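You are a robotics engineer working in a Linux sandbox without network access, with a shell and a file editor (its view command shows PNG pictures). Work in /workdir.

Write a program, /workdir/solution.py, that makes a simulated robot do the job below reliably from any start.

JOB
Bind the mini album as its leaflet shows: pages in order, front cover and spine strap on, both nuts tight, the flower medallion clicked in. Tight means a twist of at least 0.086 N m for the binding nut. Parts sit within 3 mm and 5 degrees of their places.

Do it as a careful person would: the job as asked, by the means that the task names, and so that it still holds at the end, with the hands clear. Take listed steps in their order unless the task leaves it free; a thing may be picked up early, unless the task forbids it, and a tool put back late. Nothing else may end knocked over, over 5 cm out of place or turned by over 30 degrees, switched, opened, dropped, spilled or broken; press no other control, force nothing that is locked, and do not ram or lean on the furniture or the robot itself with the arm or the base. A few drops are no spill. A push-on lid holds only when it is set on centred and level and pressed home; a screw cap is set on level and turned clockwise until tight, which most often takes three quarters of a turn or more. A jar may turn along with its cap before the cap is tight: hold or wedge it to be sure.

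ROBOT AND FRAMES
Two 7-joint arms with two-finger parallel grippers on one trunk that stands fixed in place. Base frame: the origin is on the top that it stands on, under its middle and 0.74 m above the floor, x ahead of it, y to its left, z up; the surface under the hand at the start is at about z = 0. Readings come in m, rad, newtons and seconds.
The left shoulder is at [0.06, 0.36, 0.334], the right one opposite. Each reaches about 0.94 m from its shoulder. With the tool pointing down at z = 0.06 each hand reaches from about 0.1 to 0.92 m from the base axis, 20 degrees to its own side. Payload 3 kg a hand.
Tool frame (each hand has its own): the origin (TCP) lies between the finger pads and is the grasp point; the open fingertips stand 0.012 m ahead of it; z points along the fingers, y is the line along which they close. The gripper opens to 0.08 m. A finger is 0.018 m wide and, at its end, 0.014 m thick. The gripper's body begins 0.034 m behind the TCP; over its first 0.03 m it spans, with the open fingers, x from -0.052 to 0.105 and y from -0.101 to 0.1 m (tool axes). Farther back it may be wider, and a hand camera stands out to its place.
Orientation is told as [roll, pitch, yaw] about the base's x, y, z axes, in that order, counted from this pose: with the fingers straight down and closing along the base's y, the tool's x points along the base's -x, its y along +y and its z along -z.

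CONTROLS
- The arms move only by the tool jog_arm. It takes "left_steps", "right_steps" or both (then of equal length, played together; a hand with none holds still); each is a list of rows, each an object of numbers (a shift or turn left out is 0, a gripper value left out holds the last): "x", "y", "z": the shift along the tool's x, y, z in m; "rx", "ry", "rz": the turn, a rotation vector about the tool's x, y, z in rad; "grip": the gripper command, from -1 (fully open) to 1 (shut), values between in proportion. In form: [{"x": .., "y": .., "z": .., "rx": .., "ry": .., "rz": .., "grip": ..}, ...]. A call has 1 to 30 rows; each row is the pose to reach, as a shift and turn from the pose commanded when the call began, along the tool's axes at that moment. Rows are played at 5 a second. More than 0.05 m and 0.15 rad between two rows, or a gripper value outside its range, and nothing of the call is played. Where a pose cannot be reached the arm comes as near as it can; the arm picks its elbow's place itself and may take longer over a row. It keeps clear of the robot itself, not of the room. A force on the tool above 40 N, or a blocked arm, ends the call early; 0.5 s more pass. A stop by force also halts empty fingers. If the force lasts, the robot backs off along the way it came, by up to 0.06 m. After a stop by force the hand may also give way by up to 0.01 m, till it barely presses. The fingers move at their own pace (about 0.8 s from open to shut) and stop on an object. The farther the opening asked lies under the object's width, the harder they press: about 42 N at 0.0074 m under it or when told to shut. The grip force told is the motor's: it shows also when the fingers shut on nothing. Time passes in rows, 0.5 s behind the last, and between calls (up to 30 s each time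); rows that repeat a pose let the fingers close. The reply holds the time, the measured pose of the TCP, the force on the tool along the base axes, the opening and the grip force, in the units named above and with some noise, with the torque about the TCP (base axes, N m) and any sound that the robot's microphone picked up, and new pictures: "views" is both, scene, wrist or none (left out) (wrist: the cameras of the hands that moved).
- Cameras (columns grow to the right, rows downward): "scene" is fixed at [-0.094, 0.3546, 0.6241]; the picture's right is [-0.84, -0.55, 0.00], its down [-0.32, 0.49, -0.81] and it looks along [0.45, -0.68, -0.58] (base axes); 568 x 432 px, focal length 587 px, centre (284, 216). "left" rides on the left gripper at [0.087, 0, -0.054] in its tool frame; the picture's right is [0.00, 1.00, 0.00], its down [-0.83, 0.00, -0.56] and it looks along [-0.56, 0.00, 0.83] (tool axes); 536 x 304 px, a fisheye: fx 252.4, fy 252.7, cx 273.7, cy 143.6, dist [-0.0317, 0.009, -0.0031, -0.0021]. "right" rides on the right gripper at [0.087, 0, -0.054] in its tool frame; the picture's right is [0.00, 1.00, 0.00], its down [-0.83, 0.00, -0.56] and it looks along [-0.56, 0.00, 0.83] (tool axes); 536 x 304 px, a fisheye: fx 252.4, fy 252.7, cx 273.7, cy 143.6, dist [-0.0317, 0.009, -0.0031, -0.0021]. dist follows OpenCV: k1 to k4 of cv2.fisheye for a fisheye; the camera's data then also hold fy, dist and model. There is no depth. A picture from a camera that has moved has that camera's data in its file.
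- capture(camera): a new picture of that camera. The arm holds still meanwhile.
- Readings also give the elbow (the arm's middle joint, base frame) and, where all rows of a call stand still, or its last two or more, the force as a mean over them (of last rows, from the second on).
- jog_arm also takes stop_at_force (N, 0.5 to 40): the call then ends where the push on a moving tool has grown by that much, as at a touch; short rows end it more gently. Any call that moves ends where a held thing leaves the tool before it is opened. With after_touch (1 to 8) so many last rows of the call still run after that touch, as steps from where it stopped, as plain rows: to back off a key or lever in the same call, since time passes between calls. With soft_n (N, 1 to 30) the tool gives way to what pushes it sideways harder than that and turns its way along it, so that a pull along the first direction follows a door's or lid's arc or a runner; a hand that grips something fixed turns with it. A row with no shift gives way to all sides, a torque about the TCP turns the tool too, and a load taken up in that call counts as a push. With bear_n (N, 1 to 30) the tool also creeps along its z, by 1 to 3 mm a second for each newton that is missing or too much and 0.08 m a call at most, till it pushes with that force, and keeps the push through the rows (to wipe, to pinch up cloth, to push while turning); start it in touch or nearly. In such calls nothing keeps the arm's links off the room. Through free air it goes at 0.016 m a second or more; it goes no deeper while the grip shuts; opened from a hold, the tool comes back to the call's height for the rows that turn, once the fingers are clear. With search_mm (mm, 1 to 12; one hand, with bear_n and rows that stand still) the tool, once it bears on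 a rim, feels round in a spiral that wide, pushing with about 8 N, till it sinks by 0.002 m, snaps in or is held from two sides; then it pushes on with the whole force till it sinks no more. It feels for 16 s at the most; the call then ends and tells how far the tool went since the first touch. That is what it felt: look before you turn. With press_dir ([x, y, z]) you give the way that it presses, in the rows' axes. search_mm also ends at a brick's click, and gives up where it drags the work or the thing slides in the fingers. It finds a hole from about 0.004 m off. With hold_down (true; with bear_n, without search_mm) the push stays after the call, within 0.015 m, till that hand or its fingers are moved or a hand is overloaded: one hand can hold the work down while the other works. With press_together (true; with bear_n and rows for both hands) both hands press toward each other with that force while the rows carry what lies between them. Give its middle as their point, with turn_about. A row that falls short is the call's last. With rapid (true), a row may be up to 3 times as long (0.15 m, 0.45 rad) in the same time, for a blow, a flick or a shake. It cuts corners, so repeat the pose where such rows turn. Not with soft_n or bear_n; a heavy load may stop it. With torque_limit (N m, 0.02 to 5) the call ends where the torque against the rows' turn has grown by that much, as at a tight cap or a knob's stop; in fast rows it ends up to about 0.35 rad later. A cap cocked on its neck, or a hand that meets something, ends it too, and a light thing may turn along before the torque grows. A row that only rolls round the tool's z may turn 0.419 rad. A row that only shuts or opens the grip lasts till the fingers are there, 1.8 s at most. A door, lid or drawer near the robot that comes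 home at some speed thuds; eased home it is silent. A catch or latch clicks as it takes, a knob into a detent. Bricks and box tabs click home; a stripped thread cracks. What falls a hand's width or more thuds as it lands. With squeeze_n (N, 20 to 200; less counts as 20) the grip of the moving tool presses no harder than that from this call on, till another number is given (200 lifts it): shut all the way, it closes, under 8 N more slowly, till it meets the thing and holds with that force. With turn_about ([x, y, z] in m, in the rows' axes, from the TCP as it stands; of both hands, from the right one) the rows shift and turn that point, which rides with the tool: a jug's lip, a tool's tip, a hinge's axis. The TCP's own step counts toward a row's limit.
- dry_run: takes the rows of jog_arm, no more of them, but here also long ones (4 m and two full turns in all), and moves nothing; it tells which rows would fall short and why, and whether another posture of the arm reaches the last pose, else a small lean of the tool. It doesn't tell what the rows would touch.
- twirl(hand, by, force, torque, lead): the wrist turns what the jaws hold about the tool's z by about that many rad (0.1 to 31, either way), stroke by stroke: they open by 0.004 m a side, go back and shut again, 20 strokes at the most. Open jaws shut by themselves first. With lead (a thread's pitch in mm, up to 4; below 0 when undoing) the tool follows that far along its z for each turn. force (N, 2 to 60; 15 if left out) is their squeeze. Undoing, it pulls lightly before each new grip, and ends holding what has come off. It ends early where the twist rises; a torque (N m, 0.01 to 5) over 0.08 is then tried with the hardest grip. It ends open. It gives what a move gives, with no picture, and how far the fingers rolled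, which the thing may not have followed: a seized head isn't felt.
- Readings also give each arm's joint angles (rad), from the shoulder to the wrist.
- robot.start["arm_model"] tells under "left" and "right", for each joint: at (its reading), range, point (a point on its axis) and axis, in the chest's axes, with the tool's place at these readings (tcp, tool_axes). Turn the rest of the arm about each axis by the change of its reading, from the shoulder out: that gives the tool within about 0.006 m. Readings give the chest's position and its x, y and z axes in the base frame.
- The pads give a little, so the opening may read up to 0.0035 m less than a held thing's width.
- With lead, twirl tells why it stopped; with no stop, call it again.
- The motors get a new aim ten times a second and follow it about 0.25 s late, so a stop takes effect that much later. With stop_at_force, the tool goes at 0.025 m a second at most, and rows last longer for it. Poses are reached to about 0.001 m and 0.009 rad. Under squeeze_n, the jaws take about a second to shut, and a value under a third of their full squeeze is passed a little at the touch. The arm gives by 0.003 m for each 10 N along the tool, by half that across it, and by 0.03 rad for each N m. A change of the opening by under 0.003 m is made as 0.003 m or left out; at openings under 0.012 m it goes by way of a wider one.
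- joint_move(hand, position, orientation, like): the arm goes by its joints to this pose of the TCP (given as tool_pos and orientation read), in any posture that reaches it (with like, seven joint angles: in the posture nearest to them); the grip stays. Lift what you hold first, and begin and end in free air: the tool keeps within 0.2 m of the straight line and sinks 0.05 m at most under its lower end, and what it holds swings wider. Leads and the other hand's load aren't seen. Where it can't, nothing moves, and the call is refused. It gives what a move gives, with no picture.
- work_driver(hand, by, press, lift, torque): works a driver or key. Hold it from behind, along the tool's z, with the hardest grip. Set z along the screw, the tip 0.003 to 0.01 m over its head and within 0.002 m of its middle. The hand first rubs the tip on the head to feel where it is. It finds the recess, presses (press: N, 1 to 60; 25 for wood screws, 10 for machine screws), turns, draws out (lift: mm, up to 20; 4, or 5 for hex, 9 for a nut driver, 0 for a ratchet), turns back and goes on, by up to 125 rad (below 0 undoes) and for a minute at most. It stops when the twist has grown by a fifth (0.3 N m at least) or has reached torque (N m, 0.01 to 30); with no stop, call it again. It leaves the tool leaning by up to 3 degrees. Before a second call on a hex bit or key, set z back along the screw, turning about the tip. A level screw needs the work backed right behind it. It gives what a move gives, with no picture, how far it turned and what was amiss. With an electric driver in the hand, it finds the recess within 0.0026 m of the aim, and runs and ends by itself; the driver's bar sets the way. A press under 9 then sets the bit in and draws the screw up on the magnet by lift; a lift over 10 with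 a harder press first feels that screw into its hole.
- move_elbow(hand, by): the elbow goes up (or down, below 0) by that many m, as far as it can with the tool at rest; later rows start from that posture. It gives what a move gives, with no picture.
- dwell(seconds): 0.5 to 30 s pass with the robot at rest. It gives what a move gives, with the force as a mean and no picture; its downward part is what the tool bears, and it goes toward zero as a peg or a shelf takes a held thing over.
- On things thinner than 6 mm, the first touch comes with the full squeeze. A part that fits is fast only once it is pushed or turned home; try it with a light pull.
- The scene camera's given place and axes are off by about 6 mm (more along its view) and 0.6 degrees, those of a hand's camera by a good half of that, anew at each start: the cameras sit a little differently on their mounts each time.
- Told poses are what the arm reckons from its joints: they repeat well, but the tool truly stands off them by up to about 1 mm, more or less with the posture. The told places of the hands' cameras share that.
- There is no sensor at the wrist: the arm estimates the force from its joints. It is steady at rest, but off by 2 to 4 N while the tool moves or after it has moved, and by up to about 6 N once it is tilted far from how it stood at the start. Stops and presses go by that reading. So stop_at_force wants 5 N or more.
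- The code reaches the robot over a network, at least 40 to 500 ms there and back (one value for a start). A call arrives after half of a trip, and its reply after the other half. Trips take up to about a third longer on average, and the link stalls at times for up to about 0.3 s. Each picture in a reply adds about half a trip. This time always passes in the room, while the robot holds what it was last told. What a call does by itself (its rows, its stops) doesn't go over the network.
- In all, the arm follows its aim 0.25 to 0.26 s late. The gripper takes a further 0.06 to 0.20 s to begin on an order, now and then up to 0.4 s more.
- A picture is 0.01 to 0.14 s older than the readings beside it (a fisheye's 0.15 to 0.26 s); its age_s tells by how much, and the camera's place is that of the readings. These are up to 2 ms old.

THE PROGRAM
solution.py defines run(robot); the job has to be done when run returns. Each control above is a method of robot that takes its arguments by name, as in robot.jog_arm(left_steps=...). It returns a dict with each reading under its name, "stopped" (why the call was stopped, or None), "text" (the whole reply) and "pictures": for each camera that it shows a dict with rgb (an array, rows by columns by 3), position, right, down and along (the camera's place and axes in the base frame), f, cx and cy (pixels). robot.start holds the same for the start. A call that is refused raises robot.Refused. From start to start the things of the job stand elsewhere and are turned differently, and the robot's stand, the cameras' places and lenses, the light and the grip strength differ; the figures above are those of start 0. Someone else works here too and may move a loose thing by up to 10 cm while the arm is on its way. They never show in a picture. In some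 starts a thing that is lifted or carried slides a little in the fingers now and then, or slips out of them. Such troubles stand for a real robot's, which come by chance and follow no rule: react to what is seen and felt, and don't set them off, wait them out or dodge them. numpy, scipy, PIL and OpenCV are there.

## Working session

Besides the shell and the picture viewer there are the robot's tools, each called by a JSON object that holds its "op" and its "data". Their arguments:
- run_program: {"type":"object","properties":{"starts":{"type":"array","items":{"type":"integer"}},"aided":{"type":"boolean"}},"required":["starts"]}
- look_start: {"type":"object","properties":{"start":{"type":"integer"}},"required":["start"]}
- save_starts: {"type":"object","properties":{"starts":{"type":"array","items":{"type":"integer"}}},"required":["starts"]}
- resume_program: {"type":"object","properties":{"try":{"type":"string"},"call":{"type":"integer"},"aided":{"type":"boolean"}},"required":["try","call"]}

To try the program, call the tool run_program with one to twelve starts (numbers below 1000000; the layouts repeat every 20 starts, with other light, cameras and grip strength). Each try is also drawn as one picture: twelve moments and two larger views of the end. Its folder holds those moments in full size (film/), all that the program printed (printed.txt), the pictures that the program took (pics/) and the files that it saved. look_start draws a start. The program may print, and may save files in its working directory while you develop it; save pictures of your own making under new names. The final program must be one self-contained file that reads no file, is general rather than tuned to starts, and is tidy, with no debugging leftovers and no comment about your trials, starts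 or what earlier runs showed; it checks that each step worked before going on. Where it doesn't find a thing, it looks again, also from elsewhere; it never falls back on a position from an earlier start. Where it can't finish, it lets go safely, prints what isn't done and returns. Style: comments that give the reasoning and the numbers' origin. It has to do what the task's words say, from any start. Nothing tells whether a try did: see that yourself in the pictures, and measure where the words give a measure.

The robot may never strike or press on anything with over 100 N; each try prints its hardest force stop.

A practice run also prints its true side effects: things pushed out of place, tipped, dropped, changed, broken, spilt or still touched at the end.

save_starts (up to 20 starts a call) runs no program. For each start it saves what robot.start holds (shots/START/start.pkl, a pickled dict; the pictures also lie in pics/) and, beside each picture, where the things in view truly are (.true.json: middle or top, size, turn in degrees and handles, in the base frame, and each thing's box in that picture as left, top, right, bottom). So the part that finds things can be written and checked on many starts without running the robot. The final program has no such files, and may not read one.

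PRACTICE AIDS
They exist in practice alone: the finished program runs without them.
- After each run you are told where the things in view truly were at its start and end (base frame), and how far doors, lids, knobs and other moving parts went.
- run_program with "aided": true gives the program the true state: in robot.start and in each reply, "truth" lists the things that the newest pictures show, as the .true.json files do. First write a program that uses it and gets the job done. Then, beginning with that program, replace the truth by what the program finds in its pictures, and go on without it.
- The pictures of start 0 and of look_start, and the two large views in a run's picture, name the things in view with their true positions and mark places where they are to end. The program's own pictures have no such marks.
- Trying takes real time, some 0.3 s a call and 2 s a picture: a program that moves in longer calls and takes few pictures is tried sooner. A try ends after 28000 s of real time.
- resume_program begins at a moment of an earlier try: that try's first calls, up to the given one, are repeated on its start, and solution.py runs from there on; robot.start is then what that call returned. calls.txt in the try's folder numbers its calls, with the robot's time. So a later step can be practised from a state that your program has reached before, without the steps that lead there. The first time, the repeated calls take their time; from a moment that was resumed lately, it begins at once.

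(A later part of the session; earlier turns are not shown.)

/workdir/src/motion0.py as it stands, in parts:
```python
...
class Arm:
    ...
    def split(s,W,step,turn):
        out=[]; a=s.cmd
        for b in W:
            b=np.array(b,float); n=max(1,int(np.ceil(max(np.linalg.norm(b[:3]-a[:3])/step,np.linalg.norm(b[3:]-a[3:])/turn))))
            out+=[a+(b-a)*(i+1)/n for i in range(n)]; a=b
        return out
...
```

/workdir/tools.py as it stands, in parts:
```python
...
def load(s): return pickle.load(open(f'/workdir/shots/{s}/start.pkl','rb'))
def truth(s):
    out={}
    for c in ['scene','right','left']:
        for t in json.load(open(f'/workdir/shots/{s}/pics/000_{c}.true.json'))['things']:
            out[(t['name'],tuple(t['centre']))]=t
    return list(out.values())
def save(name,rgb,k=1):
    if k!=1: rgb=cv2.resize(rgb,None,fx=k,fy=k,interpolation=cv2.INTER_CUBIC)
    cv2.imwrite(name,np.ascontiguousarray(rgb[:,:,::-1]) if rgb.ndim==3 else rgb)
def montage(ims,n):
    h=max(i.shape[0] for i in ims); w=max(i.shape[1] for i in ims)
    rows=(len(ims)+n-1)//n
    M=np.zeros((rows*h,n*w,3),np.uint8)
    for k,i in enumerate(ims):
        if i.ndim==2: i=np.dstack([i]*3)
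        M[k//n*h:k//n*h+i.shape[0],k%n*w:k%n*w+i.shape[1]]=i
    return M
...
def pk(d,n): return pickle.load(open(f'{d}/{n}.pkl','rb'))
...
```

```bash
cd /workdir && cat src/cam0.py src/motion0.py src/d1.py
```

```text
import numpy as np, cv2
from scipy.spatial.transform import Rotation as Rot
class View:
    def __init__(s,pic,corr=None):
        s.rgb=pic['rgb']; s.pic=pic
        R=np.array([pic['right'],pic['down'],pic['along']],float).T
        u,_,vt=np.linalg.svd(R); R=u@vt
        s.R0=R; s.p0=np.array(pic['position'],float)
        s.f=np.array([pic['f'],pic.get('fy',pic['f'])]); s.c=np.array([pic['cx'],pic['cy']])
        s.k=pic.get('dist') if pic.get('model')=='fisheye' else None
        s.set(corr)
    def set(s,corr):
        corr=np.zeros(6) if corr is None else corr
        s.p=s.p0+s.R0@corr[:3]; s.R=s.R0@Rot.from_rotvec(corr[3:6]).as_matrix()
        return s
    def proj(s,P):
        q=(np.asarray(P)-s.p)@s.R
        if s.k is None: return q[...,:2]/q[...,2:]*s.f+s.c
        r=np.hypot(q[...,0],q[...,1])+1e-12; t=np.arctan2(r,q[...,2]); t2=t*t; k=s.k
        d=t*(1+t2*(k[0]+t2*(k[1]+t2*(k[2]+t2*k[3]))))
        return q[...,:2]*(d/r)[...,None]*s.f+s.c
    def ray(s,uv):
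        m=(np.asarray(uv,float)-s.c)/s.f
        if s.k is None: q=np.concatenate([m,np.ones(m.shape[:-1]+(1,))],-1)
        else:
            d=np.linalg.norm(m,axis=-1)+1e-12; t=d.copy(); k=s.k
            for _ in range(8):
                t2=t*t; t=d/(1+t2*(k[0]+t2*(k[1]+t2*(k[2]+t2*k[3]))))
            q=np.concatenate([m*(np.sin(t)/d)[...,None],np.cos(t)[...,None]],-1)
        q=q@s.R.T
        return q/np.linalg.norm(q,axis=-1,keepdims=True)
    def at(s,uv,z):
        r=s.ray(uv); return s.p+r*((z-s.p[2])/r[...,2])[...,None]
    def top(s,c,z,half,res,yaw=0):
        hx,hy=(half,half) if np.isscalar(half) else half
        a=np.arange(-hx,hx+res/2,res); b=np.arange(-hy,hy+res/2,res)
        A,B=np.meshgrid(a,b,indexing='ij')
        ex=np.array([np.cos(yaw),np.sin(yaw),0]); ey=np.array([-np.sin(yaw),np.cos(yaw),0])
        P=np.array([c[0],c[1],z])-A[...,None]*ex-B[...,None]*ey
        uv=s.proj(P).astype(np.float32)
        return cv2.remap(s.rgb,uv[...,0],uv[...,1],cv2.INTER_CUBIC),P
import numpy as np, cv2, json
from scipy.spatial.transform import Rotation as Rot
R0=np.diag([-1.,1,-1])
def tool_R(a): return Rot.from_euler('ZYX',a).as_matrix()@R0
def gripval(w): return float(np.clip(1-2*w/0.08,-1,1))
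LOG=open('log.txt','w')
def log(*a): print(*a,file=LOG,flush=True)
class Arm:
    def __init__(s,robot,side,st):
        s.r=robot; s.side=side; s.st=st; s.cmd=np.zeros(6); s.sync(); s.base=np.array([0.06,0.36 if side=='left' else -0.36])
    def sync(s):
        o=np.array(s.st[s.side+'_orientation'][::-1]); o[0]+=2*np.pi*np.round((s.cmd[3]-o[0])/2/np.pi); s.cmd=np.r_[s.st[s.side+'_tool_pos'],o]
    def q7(s,q):
        az=np.arctan2(q[1]-s.base[1],q[0]-s.base[0]); return (q[3]-az)*(1 if s.side=='left' else -1)
    def wrap(s,q):
        q=np.array(q,float); c=[q+[0,0,0,k*2*np.pi,0,0] for k in(-1,0,1)]; return min(c,key=lambda q:abs(s.q7(q)+0.785))
    def row(s,q):
        R=tool_R(s.cmd[3:]); return dict(zip(['x','y','z','rx','ry','rz'],map(float,np.r_[R.T@(q[:3]-s.cmd[:3]),Rot.from_matrix(R.T@tool_R(q[3:])).as_rotvec()])))
    def split(s,W,step,turn):
        out=[]; a=s.cmd
        for b in W:
            b=np.array(b,float); n=max(1,int(np.ceil(max(np.linalg.norm(b[:3]-a[:3])/step,np.linalg.norm(b[3:]-a[3:])/turn))))
            out+=[a+(b-a)*(i+1)/n for i in range(n)]; a=b
        return out
    def ok(s,*W):
        t=s.r.dry_run(**{s.side+'_steps':[s.row(q) for q in s.split(W,1,1.2)]})['text']
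        if 'fall short' in t: log('dry',np.round(W[-1],3),t)
        return 'fall short' not in t
    def go(s,*W,step=0.04,turn=0.13,grip=None,**kw):
        P=s.split(W,step,turn); P.append(P[-1])
        while P:
            c,P=P[:30],P[30:]; rows=[s.row(q) for q in c]
            if grip is not None: rows[0]['grip']=gripval(grip)
            rep=s.r.jog_arm(**{s.side+'_steps':rows},**kw); s.st.update(rep); s.cmd=c[-1]
            log(s.side[0],np.round(s.cmd,3).tolist(),'e',np.round((rep[s.side+'_tool_pos']-s.cmd[:3])*1000,1).tolist(),'q7n %.2f'%s.q7(s.cmd),rep[s.side+'_joint angles'],rep[s.side+'_elbow'],rep['stopped'],rep['time'])
            if rep['stopped']: s.sync(); return rep
        return rep
    def cap(s,name):
        rep=s.r.capture(camera=s.side); p=rep['pictures'][s.side]
        import pickle; pickle.dump(dict(pic=p,truth=rep.get('truth'),cmd=s.cmd,st={k:v for k,v in s.st.items() if k.startswith(s.side)}),open(name+'.pkl','wb'))
def run(robot):
    st=dict(robot.start); R=Arm(robot,'right',st); L=Arm(robot,'left',st); T={}
    q=R.cmd.copy(); q[2]=0.55; R.go(q)
    q=L.cmd.copy(); q[2]=0.36; L.go(q,[0.3,q[1],0.33,0,0,0])
    def look(name,q,via=None):
        q=L.wrap(q); W=[q]
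        if via:
            a=L.cmd.copy(); a[2]=max(a[2],via); b=q.copy(); b[2]=max(b[2],via); W=[a,b,q]
        if L.q7(q)>1.65 or L.q7(q)<-3.2 or not L.ok(*W): log('skip',name,L.q7(q)); return False
        L.go(*W); L.cap(name); return True
    import pickle
    for i,y in enumerate([0.03,-0.15,-0.32]):
        look(f's{i}',[0.26,y,0.2,-0.1*i,0.35,0])
    look('leaf',[0.31,-0.1,0.22,0,-0.45,0])
    import glob
    for t in robot.start['truth']+[t for f in glob.glob('s?.pkl') for t in pickle.load(open(f,'rb'))['truth']]:
        if all(np.linalg.norm(np.subtract(t['centre'],u['centre']))>0.004 for u in T.setdefault(t['name'],[])): T[t['name']].append(t)
    json.dump(T,open('T.json','w'))
    b=T['album back cover'][0]; c=b['centre']
    for i,(yaw,z) in enumerate([(-0.2,0.09),(-0.9,0.045),(-1.7,0.08),(-2.5,0.045)]):
        look(f'b{i}',[c[0]+0.3*(z-0.03)*np.cos(yaw),c[1]+0.3*(z-0.03)*np.sin(yaw),z,yaw,0,0],0.09)
    for k,n in enumerate(T.get('binding nut',[])):
        c=n['centre']
        for i,yaw in enumerate([-1.5,-2.4] if k else [-0.9]): look(f'n{k}{i}',[c[0],c[1],0.05,yaw,0,0],0.09)
    n=T['flower medallion'][0]; c=n['centre']
    for i,yaw in enumerate([-2.2,-0.8]): look(f'm{i}',[c[0],c[1],0.055,yaw,0,0],0.09)
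    n=T['spine strap'][0]; c=n['centre']; y=np.radians(n['yaw']+90)
    look('t0',[c[0],c[1],0.055,y,0,0],0.09) or look('t0',[c[0],c[1],0.055,y+np.pi,0,0],0.09)
    L.go([0.25,-0.05,0.1,0,0,0])
    P=sorted(T['album page']+T['album front cover'],key=lambda t:-t['centre'][1])
    for k in (0,2,3):
        c=P[k]['centre']; look(f'p{k}',[c[0],c[1],0.05,np.radians(P[k]['yaw']+90),0,0],0.1)
```

```bash
cd /workdir && ls runs/015_start12 && cat > /tmp/sh.py <<'E'
import sys; sys.path.insert(0,'/workdir')
from tools import *
def showc(d,names,n=3,k=1.0,out='/workdir/v/a.png'):
    ims=[]
    for x in names:
        try: p=pk(d,x)['pic']
        except Exception as e: continue
        im=p['rgb'][::-1,::-1]
        im=cv2.resize(im,None,fx=k,fy=k,interpolation=cv2.INTER_CUBIC); cv2.putText(im,x,(5,20),0,0.6,(255,255,0),2); ims.append(im)
    save(out,montage(ims,n))
E
cat /tmp/sh.py | tail -n +3 >> tools.py
python -c "
from tools import *
showc('runs/015_start12','s0 s1 s2 leaf b0 b1 b2 b3 n00 n10 n11 m0 m1 t0 p0 p2 p3'.split(),n=4,k=0.93)"
```

```text
T.json
b0.pkl
b1.pkl
b2.pkl
b3.pkl
calls.txt
film
film.png
leaf.pkl
log.txt
m0.pkl
m1.pkl
n11.pkl
p0.pkl
p2.pkl
p3.pkl
pics
printed.txt
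s0.pkl
s1.pkl
s2.pkl
solution.py
```

View /workdir/v/a.png

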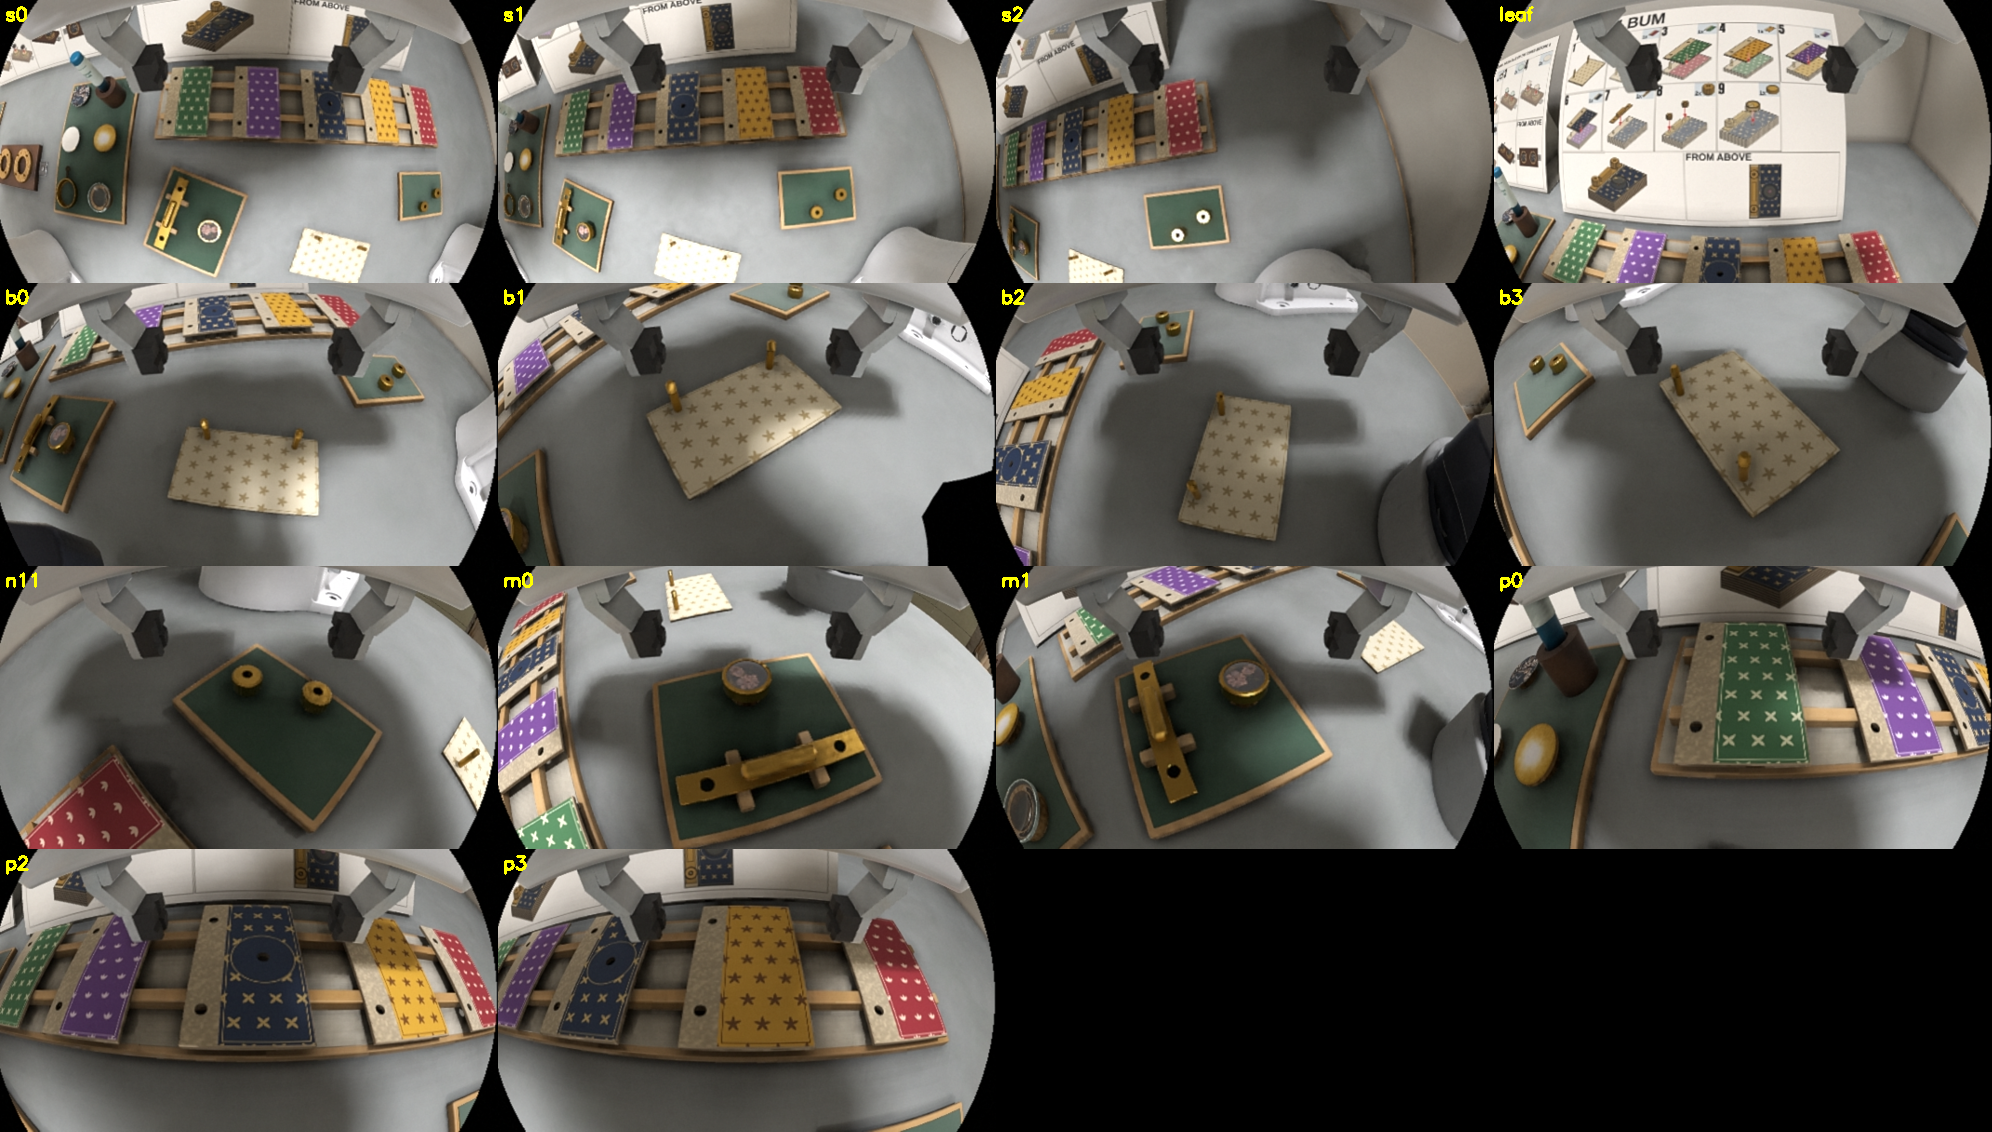

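```bash
cd /workdir && python -c "
from tools import *
showc('runs/015_start14','s0 s1 s2 leaf b1 b3 n00 n11 m0 m1 t0 p0'.split(),n=4,k=0.93,out='v/a.png')
showc('runs/015_start15','s0 s1 s2 leaf b1 b3 n00 n11 m0 m1 t0 p0'.split(),n=4,k=0.93,out='v/b.png')
showc('runs/015_start19','s0 s1 s2 leaf b1 b3 n00 n11 m0 m1 t0 p0'.split(),n=4,k=0.93,out='v/c.png')
"; for s in 12 14 15 19; do grep -c . runs/015_start$s/log.txt; grep skip runs/015_start$s/log.txt; done
```

```text
25
skip n00 0.46947921842025575
skip n10 -0.14599932426759987
skip t0 0.7369133918692135
skip t0 -2.4046792617205797
28
skip b0 1.1043812212665134
skip b1 0.42456411068469124
skip b2 -0.36520500425664726
skip n00 0.4849609456004257
skip n10 -0.10483073856009661
skip n11 -1.0048307385600965
skip t0 1.6887662596155744
skip p3 1.0878005790266345
23
skip n00 0.4516109409599821
skip n10 -0.14245261795252273
skip n11 -1.0424526179525226
22
skip n10 -0.030405805496115157
skip n11 -0.9304058054961151
```

View /workdir/v/a.png

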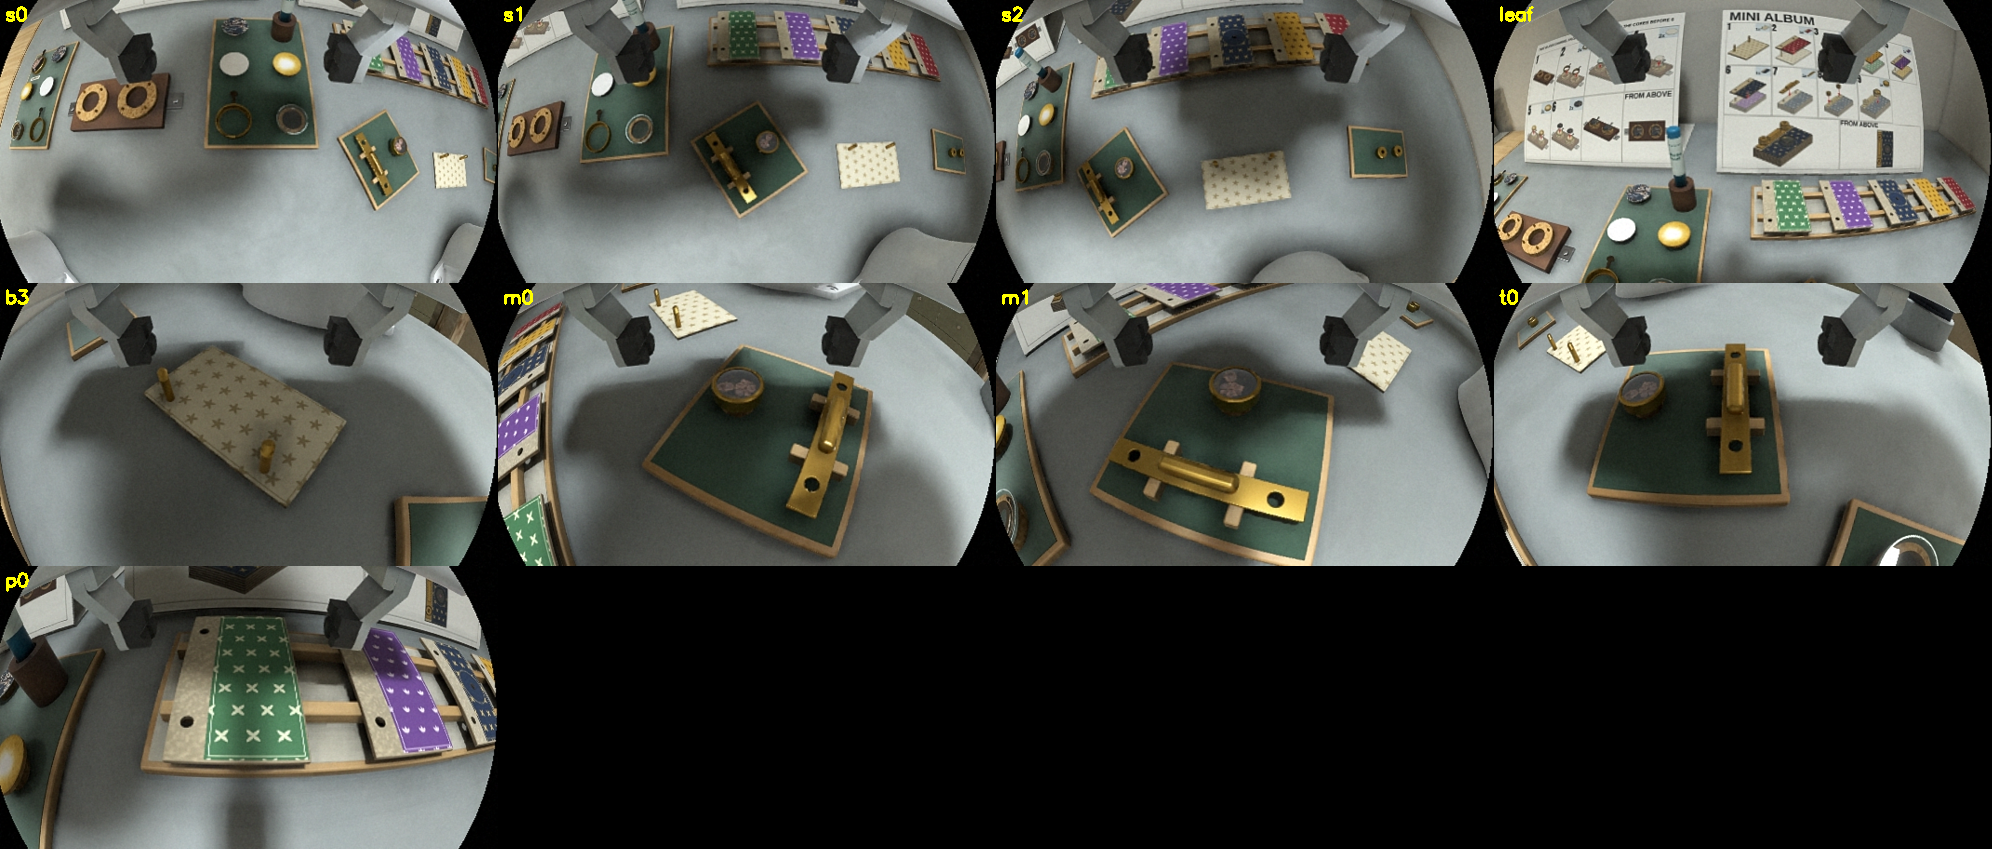

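View /workdir/v/b.png

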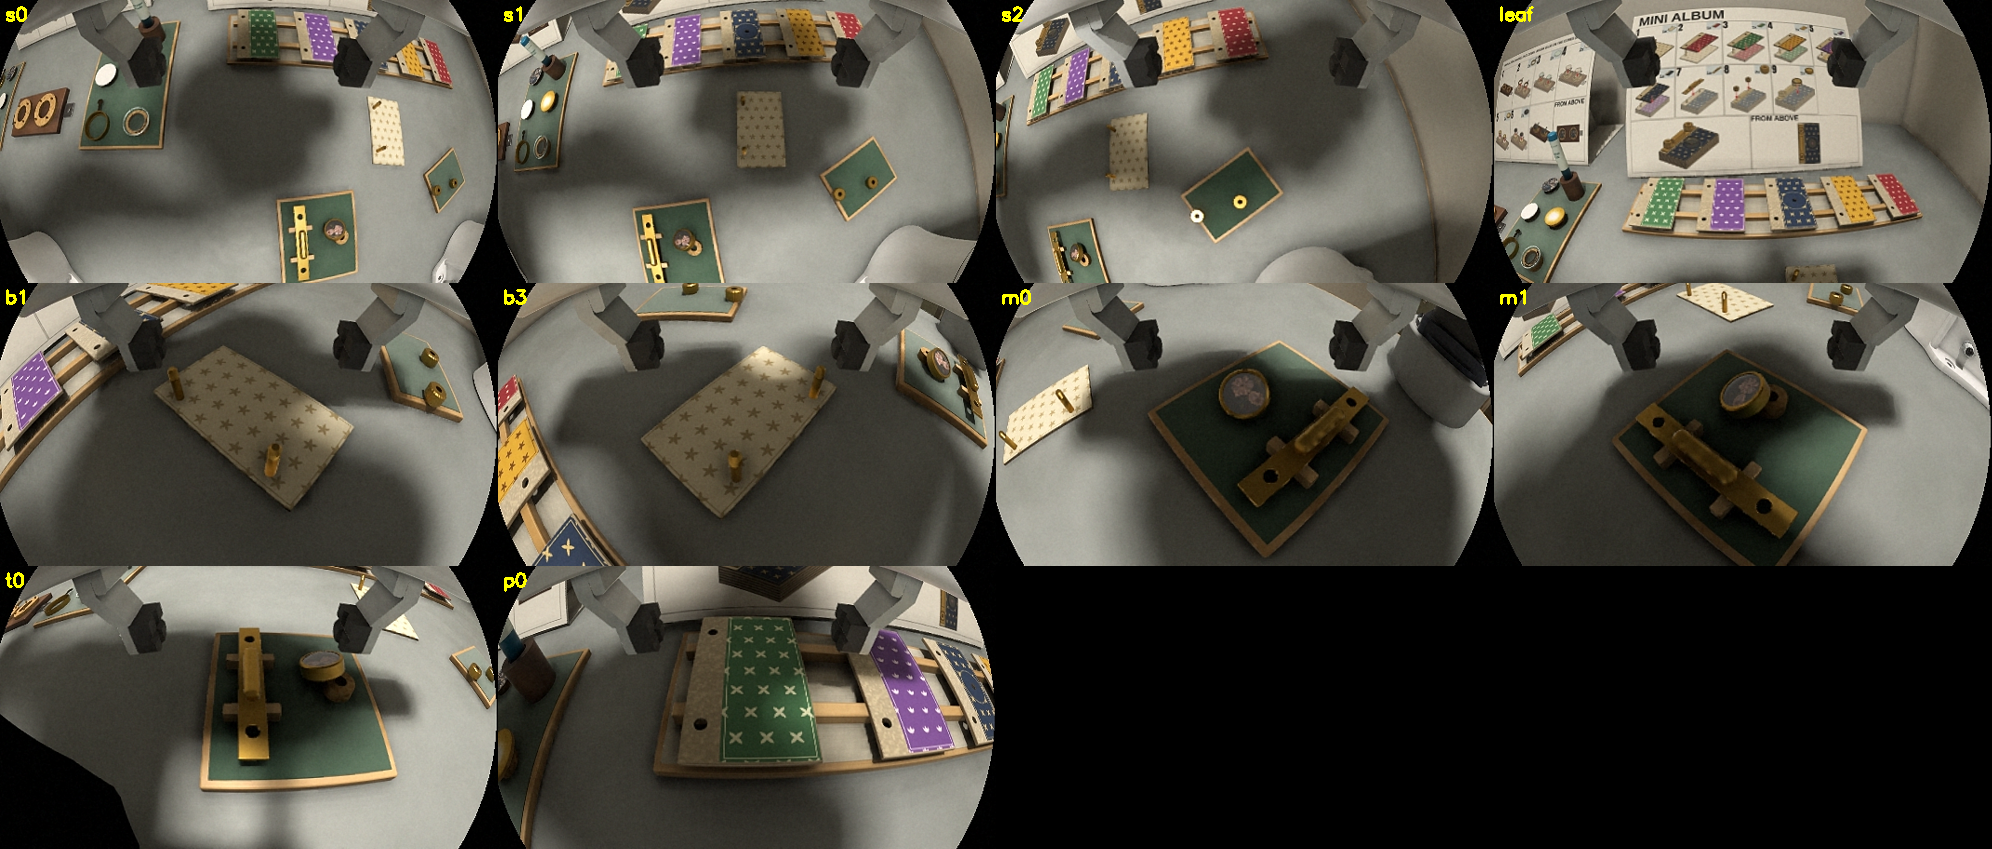

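```bash
cd /workdir && for s in 12 14 15 19; do echo == $s; grep -E "^dry|^r " runs/015_start$s/log.txt | cut -c1-420; done; python -c "
from tools import *
s=load(0); print(s.keys()); import pprint; pprint.pprint(s['arm_model'],width=200,compact=True)"
```

```text
== 12
r [0.544, -0.324, 0.55, 0.0, 0.0, 0.0] e [-0.3, -0.6, 0.2] q7n 0.07 [0.014, -0.206, 0.051, 1.738, 0.01, 1.607, 0.063] [0.0759, -0.3561, 0.6601] None 2.2
dry [ 0.18  -0.228  0.05  -0.9    0.     0.   ] left hand would fall short: row 3, 4 (row 3: the arm would meet the robot's body; short by 0.025 m and 0.262 rad; no clear posture reaches the last pose from here; it does with the tool turned by [-0.332, 0.419, 0.0] rad about the base axes)
dry [ 0.197 -0.262  0.05  -1.5    0.     0.   ] left hand would fall short: row 2, 3 (row 2: the arm would meet the robot's body; short by 0.019 m and 0.087 rad; no clear posture reaches the last pose from here; it does with the tool turned by [-0.035, 0.524, 0.0] rad about the base axes)
dry [ 0.188  0.117  0.055 -0.349  0.     0.   ] left hand would fall short: row 3 (row 3: joint 4 at its end (1 is at the shoulder); short by 0.009 m and 0.0 rad; another posture of the arm reaches the last pose)
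dry [ 0.188  0.117  0.055 -3.491  0.     0.   ] left hand would fall short: row 5 (row 5: joint 4 at its end (1 is at the shoulder); short by 0.009 m and 0.0 rad; another posture of the arm reaches the last pose)
== 14
r [0.426, -0.519, 0.55, 0.0, 0.0, 0.0] e [-0.3, 0.2, -0.2] q7n -0.41 [-0.384, -0.466, -0.019, 1.981, -0.009, 1.625, -0.403] [-0.004, -0.336, 0.653] None 2.1
dry [ 0.248 -0.328  0.09  -0.2    0.     0.   ] left hand would fall short: row 2, 3 (row 2: the arm would meet the robot's body; short by 0.023 m and 0.035 rad; no clear posture reaches the last pose from here; it does with the tool turned by [-0.262, 0.052, 0.0] rad about the base axes)
dry [ 0.233 -0.328  0.045 -0.9    0.     0.   ] left hand would fall short: row 2, 3 (row 2: the arm would meet the robot's body; short by 0.049 m and 0.175 rad; no clear posture reaches the last pose from here; it does with the tool turned by [0.035, 0.262, 0.0] rad about the base axes)
dry [ 0.228 -0.339  0.08  -1.7    0.     0.   ] left hand would fall short: row 3, 4 (row 3: the arm would meet the other arm; short by 0.062 m and 0.384 rad; no clear posture reaches the last pose from here)
dry [ 0.223 -0.507  0.05  -0.9    0.     0.   ] left hand would fall short: row 2, 3, 4 (row 2: the arm would meet the other arm; short by 0.09 m and 0.803 rad; no clear posture reaches the last pose from here)
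dry [ 0.219 -0.536  0.05  -1.5    0.     0.   ] left hand would fall short: row 2, 3 (row 2: the arm would meet the other arm; short by 0.21 m and 0.995 rad; no clear posture reaches the last pose from here)
dry [ 0.219 -0.536  0.05  -2.4    0.     0.   ] left hand would fall short: row 2, 3 (row 2: the arm would meet the other arm; short by 0.21 m and 0.105 rad; no clear posture reaches the last pose from here)
dry [ 0.422 -0.428  0.05  -0.052  0.     0.   ] left hand would fall short: row 2, 3 (row 2: the arm is stretched; short by 0.07 m and 0.0 rad; no clear posture reaches the last pose from here)
== 15
r [0.468, -0.39, 0.55, 0.002, 0.0, 0.0] e [-0.2, -0.5, -0.1] q7n -0.07 [-0.068, -0.435, -0.003, 1.955, -0.002, 1.621, -0.073] [0.0019, -0.3561, 0.6551] None 2.1
dry [ 0.197 -0.255  0.05  -0.9    0.     0.   ] left hand would fall short: row 3, 4 (row 3: the arm would meet the robot's body; short by 0.029 m and 0.384 rad; no clear posture reaches the last pose from here; it does with the tool turned by [-0.332, 0.419, 0.0] rad about the base axes)
dry [ 0.204 -0.305  0.05  -1.5    0.     0.   ] left hand would fall short: row 2, 3 (row 2: the arm would meet the robot's body; short by 0.036 m and 0.227 rad; no clear posture reaches the last pose from here)
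dry [ 0.204 -0.305  0.05  -2.4    0.     0.   ] left hand would fall short: row 2, 3 (row 2: the arm would meet the other arm; short by 0.014 m and 0.017 rad; no clear posture reaches the last pose from here; it does with the tool turned by [0.192, 0.175, 0.0] rad about the base axes)
== 19
r [0.424, -0.344, 0.55, 0.0, 0.0, 0.0] e [-0.2, -0.2, 0.2] q7n 0.04 [0.01, -0.569, 0.023, 2.061, 0.012, 1.649, 0.03] [-0.0412, -0.3589, 0.6449] None 2.1
dry [ 0.119 -0.221  0.05  -1.5    0.     0.   ] left hand would fall short: row 2, 3 (row 2: the arm would meet the other arm; short by 0.029 m and 0.349 rad; no clear posture reaches the last pose from here; it does with the tool turned by [-0.262, -0.017, 0.0] rad about the base axes)
dry [ 0.119 -0.221  0.05  -2.4    0.     0.   ] left hand would fall short: row 2, 3, 4 (row 2: the arm would meet the other arm; short by 0.003 m and 0.087 rad; no clear posture reaches the last pose from here; it does with the tool turned by [-0.262, 0.017, 0.0] rad about the base axes)
dict_keys(['stopped', 'text', 'time', 'left_tool_pos', 'left_orientation', 'left_contact_force', 'left_moment', 'left_opening', 'left_finger_force', 'left_joint angles', 'left_elbow', 'right_tool_pos', 'right_orientation', 'right_contact_force', 'right_moment', 'right_opening', 'right_finger_force', 'right_joint angles', 'right_elbow', 'chest position', 'chest axes', 'pictures', 'arm_model'])
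{'left': {'at': [0.59184, 0.54576, 0.07226, 1.35315, -0.03927, 1.24494, 0.66741],
          'axis': [[0.0, 0.0, -1.0], [0.5578, 0.83, 0.0], [-0.4308, 0.2896, -0.8547], [0.6075, 0.7934, -0.0374], [-0.7446, 0.5853, 0.321], [0.6179, 0.7862, -0.0002], [0.0009, -0.0004, 1.0]],
          'point': [[0.06, 0.36, 0.0], [0.06, 0.36, 0.0], [0.1961, 0.2685, 0.2701], [0.2512, 0.2243, 0.2274], [0.5599, -0.0142, 0.1822], [0.5599, -0.0142, 0.1822], [0.629, -0.0686, 0.0751]],
          'range': [[-2.86234, 2.86234], [-1.72788, 1.72788], [-2.86234, 2.86234], [0.10472, 3.03687], [-2.86234, 2.86234], [-0.57596, 3.12414], [-3.64774, 2.07694]],
          'slides': [False, False, False, False, False, False, False],
          'tcp': [0.6289, -0.0685, -0.0249],
          'tool_axes': [[-1.0, -0.0013, 0.0009], [-0.0013, 1.0, 0.0004], [-0.0009, 0.0004, -1.0]]},
 'right': {'at': [-0.54594, -0.61087, 0.06894, 2.78066, 0.04817, 0.97145, -0.51697],
           'axis': [[0.0, 0.0, 1.0], [0.5192, 0.8547, 0.0], [-0.4903, 0.2978, 0.8191], [0.4697, 0.8819, -0.0395], [0.718, -0.4077, -0.5642], [0.4939, 0.8695, 0.0002], [0.0001, 0.0002, -1.0]],
           'point': [[0.06, -0.36, 0.0], [0.06, -0.36, 0.0], [-0.0949, -0.2659, 0.2589], [-0.0344, -0.296, 0.3061], [0.2837, -0.4721, 0.1575], [0.2837, -0.4721, 0.1575], [0.3603, -0.5155, 0.0505]],
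           'range': [[-2.86234, 2.86234], [-1.72788, 1.72788], [-2.86234, 2.86234], [0.10472, 3.03687], [-2.86234, 2.86234], [-0.57596, 3.12414], [-3.64774, 2.07694]],
           'slides': [False, False, False, False, False, False, False],
           'tcp': [0.3603, -0.5155, -0.0495],
           'tool_axes': [[-1.0, -0.0004, -0.0001], [-0.0004, 1.0, 0.0002], [0.0001, 0.0002, -1.0]]}}
```

```bash
cd /workdir && python - <<'E'
from tools import *
for s in range(20):
    T=truth(s); st=load(s)
    def f(n): return ' '.join('(%.2f,%.2f;%d)'%(t['centre'][0],t['centre'][1],t['yaw']) for t in T if t['name']==n)
    P=sorted([t for t in T if t['name'] in('album page','album front cover')],key=lambda t:t['centre'][1])
    print(s,'L',np.round(st['left_tool_pos'],2),'R',np.round(st['right_tool_pos'],2),'alb',f('album back cover'),'nut',f('binding nut'),'str',f('spine strap'),'med',f('flower medallion'),'pg',[(round(t['centre'][0],2),round(t['centre'][1],2)) for t in P[:1]+P[-1:]],len(P), 'chest',np.round(st['chest position'],3))
E
```

```text
0 L [ 0.63 -0.07  0.31] R [ 0.36 -0.52  0.28] alb (0.26,-0.22;97) nut (0.22,-0.39;112) (0.23,-0.43;112) str (0.20,-0.06;-65) med (0.22,-0.10;-65) pg [(0.43, -0.43), (0.42, -0.07)] 5 chest [-0.    -0.     0.334]
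1 L [0.63 0.14 0.31] R [ 0.43 -0.3   0.28] alb (0.27,-0.12;78) nut (0.18,-0.25;83) (0.21,-0.28;105) str (0.23,0.05;-83) med (0.24,0.00;-83) pg [(0.44, -0.3), (0.43, 0.05)] 5 chest [-0.     0.     0.334]
2 L [0.54 0.14 0.27] R [ 0.42 -0.36  0.31] alb (0.16,-0.08;-94) nut (0.10,-0.17;104) (0.12,-0.22;104) str (0.16,0.06;-69) med (0.18,0.02;-69) pg [(0.31, -0.3), (0.31, 0.06)] 5 chest [ 0.    -0.     0.334]
3 L [0.57 0.11 0.24] R [ 0.54 -0.4   0.25] alb (0.27,-0.09;-114) nut (0.27,-0.22;94) (0.28,-0.29;-11) str (0.30,0.08;-97) med (0.30,0.03;-97) pg [(0.44, -0.3), (0.43, 0.05)] 5 chest [-0.     0.     0.334]
4 L [0.55 0.02 0.25] R [ 0.44 -0.33  0.24] alb (0.24,-0.13;-77) nut (0.29,-0.25;91) (0.29,-0.30;91) str (0.16,0.03;-62) med (0.19,-0.01;-62) pg [(0.44, -0.34), (0.42, 0.01)] 5 chest [-0.     0.     0.334]
5 L [0.59 0.14 0.33] R [ 0.49 -0.28  0.29] alb (0.19,-0.06;-102) nut (0.11,-0.16;84) (0.10,-0.20;-125) str (0.13,0.09;-93) med (0.13,0.04;-93) pg [(0.33, -0.33), (0.31, 0.03)] 5 chest [-0.    -0.     0.334]
6 L [0.58 0.07 0.29] R [ 0.58 -0.34  0.34] alb (0.20,-0.08;-61) nut (0.21,-0.23;66) (0.19,-0.28;66) str (0.22,0.08;-100) med (0.21,0.03;-100) pg [(0.39, -0.29), (0.38, 0.07)] 5 chest [ 0.    -0.     0.334]
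7 L [0.56 0.05 0.3 ] R [ 0.57 -0.39  0.24] alb (0.23,-0.12;-92) nut  str (0.21,0.07;-126) med (0.18,0.03;-126) pg [(0.36, -0.31), (0.38, 0.04)] 5 chest [0.    0.    0.334]
8 L [0.62 0.15 0.28] R [ 0.45 -0.36  0.29] alb (0.24,-0.08;-82) nut  str (0.20,0.09;-93) med (0.20,0.04;-93) pg [(0.38, -0.33), (0.36, 0.02)] 5 chest [ 0.    -0.     0.334]
9 L [0.59 0.06 0.31] R [ 0.57 -0.39  0.33] alb (0.23,-0.10;-17) nut (0.25,-0.22;-42) (0.24,-0.30;10) str (0.20,0.11;-116) med (0.18,0.06;-116) pg [(0.38, -0.29), (0.39, 0.06)] 5 chest [ 0.    -0.     0.334]
10 L [ 0.62 -0.02  0.31] R [ 0.39 -0.39  0.32] alb (0.26,-0.17;-88) nut (0.21,-0.29;121) (0.24,-0.33;121) str (0.26,-0.02;-69) med (0.28,-0.07;-69) pg [(0.41, -0.33), (0.41, 0.02)] 5 chest [0.    0.    0.334]
11 L [0.57 0.08 0.33] R [ 0.58 -0.38  0.32] alb (0.19,-0.07;-115) nut  str (0.17,0.09;-82) med (0.17,0.04;-82) pg [(0.36, -0.27), (0.37, 0.08)] 5 chest [-0.     0.     0.334]
12 L [0.58 0.2  0.33] R [ 0.54 -0.32  0.29] alb (0.13,-0.08;162) nut  str (0.19,0.12;-110) med (0.17,0.07;-110) pg [(0.32, -0.25), (0.33, 0.1)] 5 chest [-0.    -0.     0.334]
13 L [0.54 0.17 0.25] R [ 0.49 -0.27  0.28] alb (0.18,-0.07;108) nut (0.14,-0.17;67) (0.11,-0.23;55) str (0.20,0.09;-116) med (0.18,0.05;-116) pg [(0.38, -0.24), (0.37, 0.11)] 5 chest [ 0.    -0.     0.334]
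14 L [ 0.58 -0.01  0.23] R [ 0.43 -0.52  0.34] alb (0.23,-0.32;176) nut (0.22,-0.51;168) (0.22,-0.54;76) str (0.24,-0.14;-63) med (0.27,-0.18;-63) pg [(0.42, -0.52), (0.44, -0.17)] 5 chest [-0.    -0.     0.334]
15 L [ 0.55 -0.04  0.34] R [ 0.47 -0.39  0.33] alb (0.29,-0.17;-95) nut (0.20,-0.26;109) (0.20,-0.30;39) str (0.15,-0.03;-86) med (0.17,-0.07;80) pg [(0.44, -0.34), (0.44, 0.01)] 5 chest [-0.     0.     0.334]
16 L [0.57 0.06 0.31] R [ 0.51 -0.43  0.24] alb (0.28,-0.11;-99) nut (0.30,-0.23;66) (0.28,-0.28;66) str (0.25,0.05;-86) med (0.24,-0.01;-27) pg [(0.44, -0.34), (0.42, 0.01)] 5 chest [0.    0.    0.334]
17 L [0.61 0.11 0.28] R [ 0.48 -0.47  0.28] alb (0.28,-0.13;-89) nut (0.30,-0.22;78) (0.27,-0.27;78) str (0.18,0.01;-104) med (0.17,-0.04;-104) pg [(0.43, -0.34), (0.41, 0.02)] 5 chest [0.    0.    0.334]
18 L [0.55 0.11 0.27] R [ 0.54 -0.34  0.25] alb (0.23,-0.12;-82) nut (0.20,-0.20;97) (0.21,-0.25;97) str (0.18,0.07;-73) med (0.20,0.03;-73) pg [(0.36, -0.25), (0.37, 0.1)] 5 chest [-0.    -0.     0.334]
19 L [0.48 0.04 0.25] R [ 0.42 -0.34  0.3 ] alb (0.16,-0.08;-80) nut (0.12,-0.17;86) (0.12,-0.22;86) str (0.17,0.12;-110) med (0.15,0.08;-110) pg [(0.31, -0.33), (0.34, 0.02)] 5 chest [-0.    -0.     0.334]
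```

```bash
cd /workdir && for r in 005 006 007 010 011 012 013 014; do echo $r $(cd runs/${r}_start18; ls *.pkl 2>/dev/null); done; cat src/e3.py | head -80
```

```text
005 gripped.pkl lifted.pkl over.pkl placed.pkl pre.pkl z16.pkl z24.pkl z30.pkl
006 stack.pkl strap_g.pkl strap_p.pkl
007 nut_g.pkl nut_l.pkl nut_on.pkl nut_over.pkl nut_pre.pkl stack.pkl strap_g.pkl strap_p.pkl
010 a.pkl
011 a.pkl deep.pkl
012
013 l1.pkl l2.pkl l3.pkl m0.pkl m1.pkl m2.pkl m3.pkl
014 p0.pkl p1.pkl p2.pkl
def run(robot):
    st=dict(robot.start); R=Arm(robot,'right',st); L=Arm(robot,'left',st)
    T={}
    for t in robot.start['truth']: T.setdefault(t['name'],[]).append(t)
    L.go([0.45,0.35,0.35])
    P=sorted(T['album page'],key=lambda t:t['centre'][1])
    b=T['album back cover'][0]; bc=np.array(b['centre']); by=np.radians(b['yaw']+90)
    ey=np.array([-np.sin(by),np.cos(by),0]); ex=np.array([np.cos(by),np.sin(by),0])
    R.go([0.35,-0.25,0.2],down(0),grip=gripval(0.072))
    for k,pg in enumerate([P[0],P[3],P[1],P[2],T['album front cover'][0],T['spine strap'][0]]):
        c=np.array(pg['centre']); yaw=np.radians(pg['yaw']+90); strap=k==5
        R.go([c[0],c[1],0.06],down(yaw),grip=gripval(0.03 if strap else 0.072),say=False)
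        R.go([c[0],c[1],0.0255],down(yaw),step=0.01)
        R.grip(0,8,squeeze_n=20)
        if strap: R.cap('strap_g')
        R.go([c[0],c[1],0.06],down(yaw),step=0.01,say=False)
        t=bc+(0.021*ey if strap else 0)
        R.go(np.r_[t[:2],0.06],down(by),say=False); R.go(np.r_[t[:2],0.038],down(by))
        R.go(np.r_[t[:2],0.017+0.0024*k+(0.0005 if strap else 0)],down(by),step=0.003)
        if strap: R.cap('strap_p')
        R.grip(0.03 if strap else 0.07); R.go(np.r_[t[:2],0.06],down(by),step=0.01,say=False)
    R.cap('stack')
    R.go([0.35,-0.25,0.2],down(0)); R.go([0.35,-0.5,0.25],down(0))
    L.go([0.33,0.0,0.25],down(0),grip=gripval(0.035))
    n=np.array(T['binding nut'][0]['centre']); post=bc+0.021*ey+0.032*ex
    L.go(np.r_[n[:2],0.08],down(0)); L.go(np.r_[n[:2],0.04],down(0)); L.cap('nut_pre')
    L.go(np.r_[n[:2],0.0235],down(0),step=0.005); L.grip(0,8,squeeze_n=20); L.cap('nut_g')
    L.go(np.r_[n[:2],0.06],down(0),step=0.01); L.cap('nut_l')
    L.go(np.r_[post[:2],0.06],down(0)); L.go(np.r_[post[:2],0.045],down(0)); L.cap('nut_over')
    for z in np.arange(0.041,0.036,-0.001): L.go(np.r_[post[:2],z],down(0))
    L.cap('nut_on')
```

```bash
cd /workdir && python -c "
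from tools import *
ims=[]
for r,n in [('005','pre'),('005','lifted'),('005','over'),('005','z24'),('007','strap_g'),('007','stack'),('007','nut_pre'),('007','nut_l'),('007','nut_over'),('007','nut_on'),('013','m0'),('013','m3')]:
    p=list(pk(f'runs/{r}_start18',n)['pictures'].values())[0]; im=p['rgb'][::-1,::-1][:,110:420]
    im=cv2.resize(im,None,fx=1.6,fy=1.6,interpolation=cv2.INTER_CUBIC); cv2.putText(im,n,(5,20),0,0.6,(255,255,0),2); ims.append(im)
save('v/a.png',montage(ims,4))"
```

```text
(no output)
```

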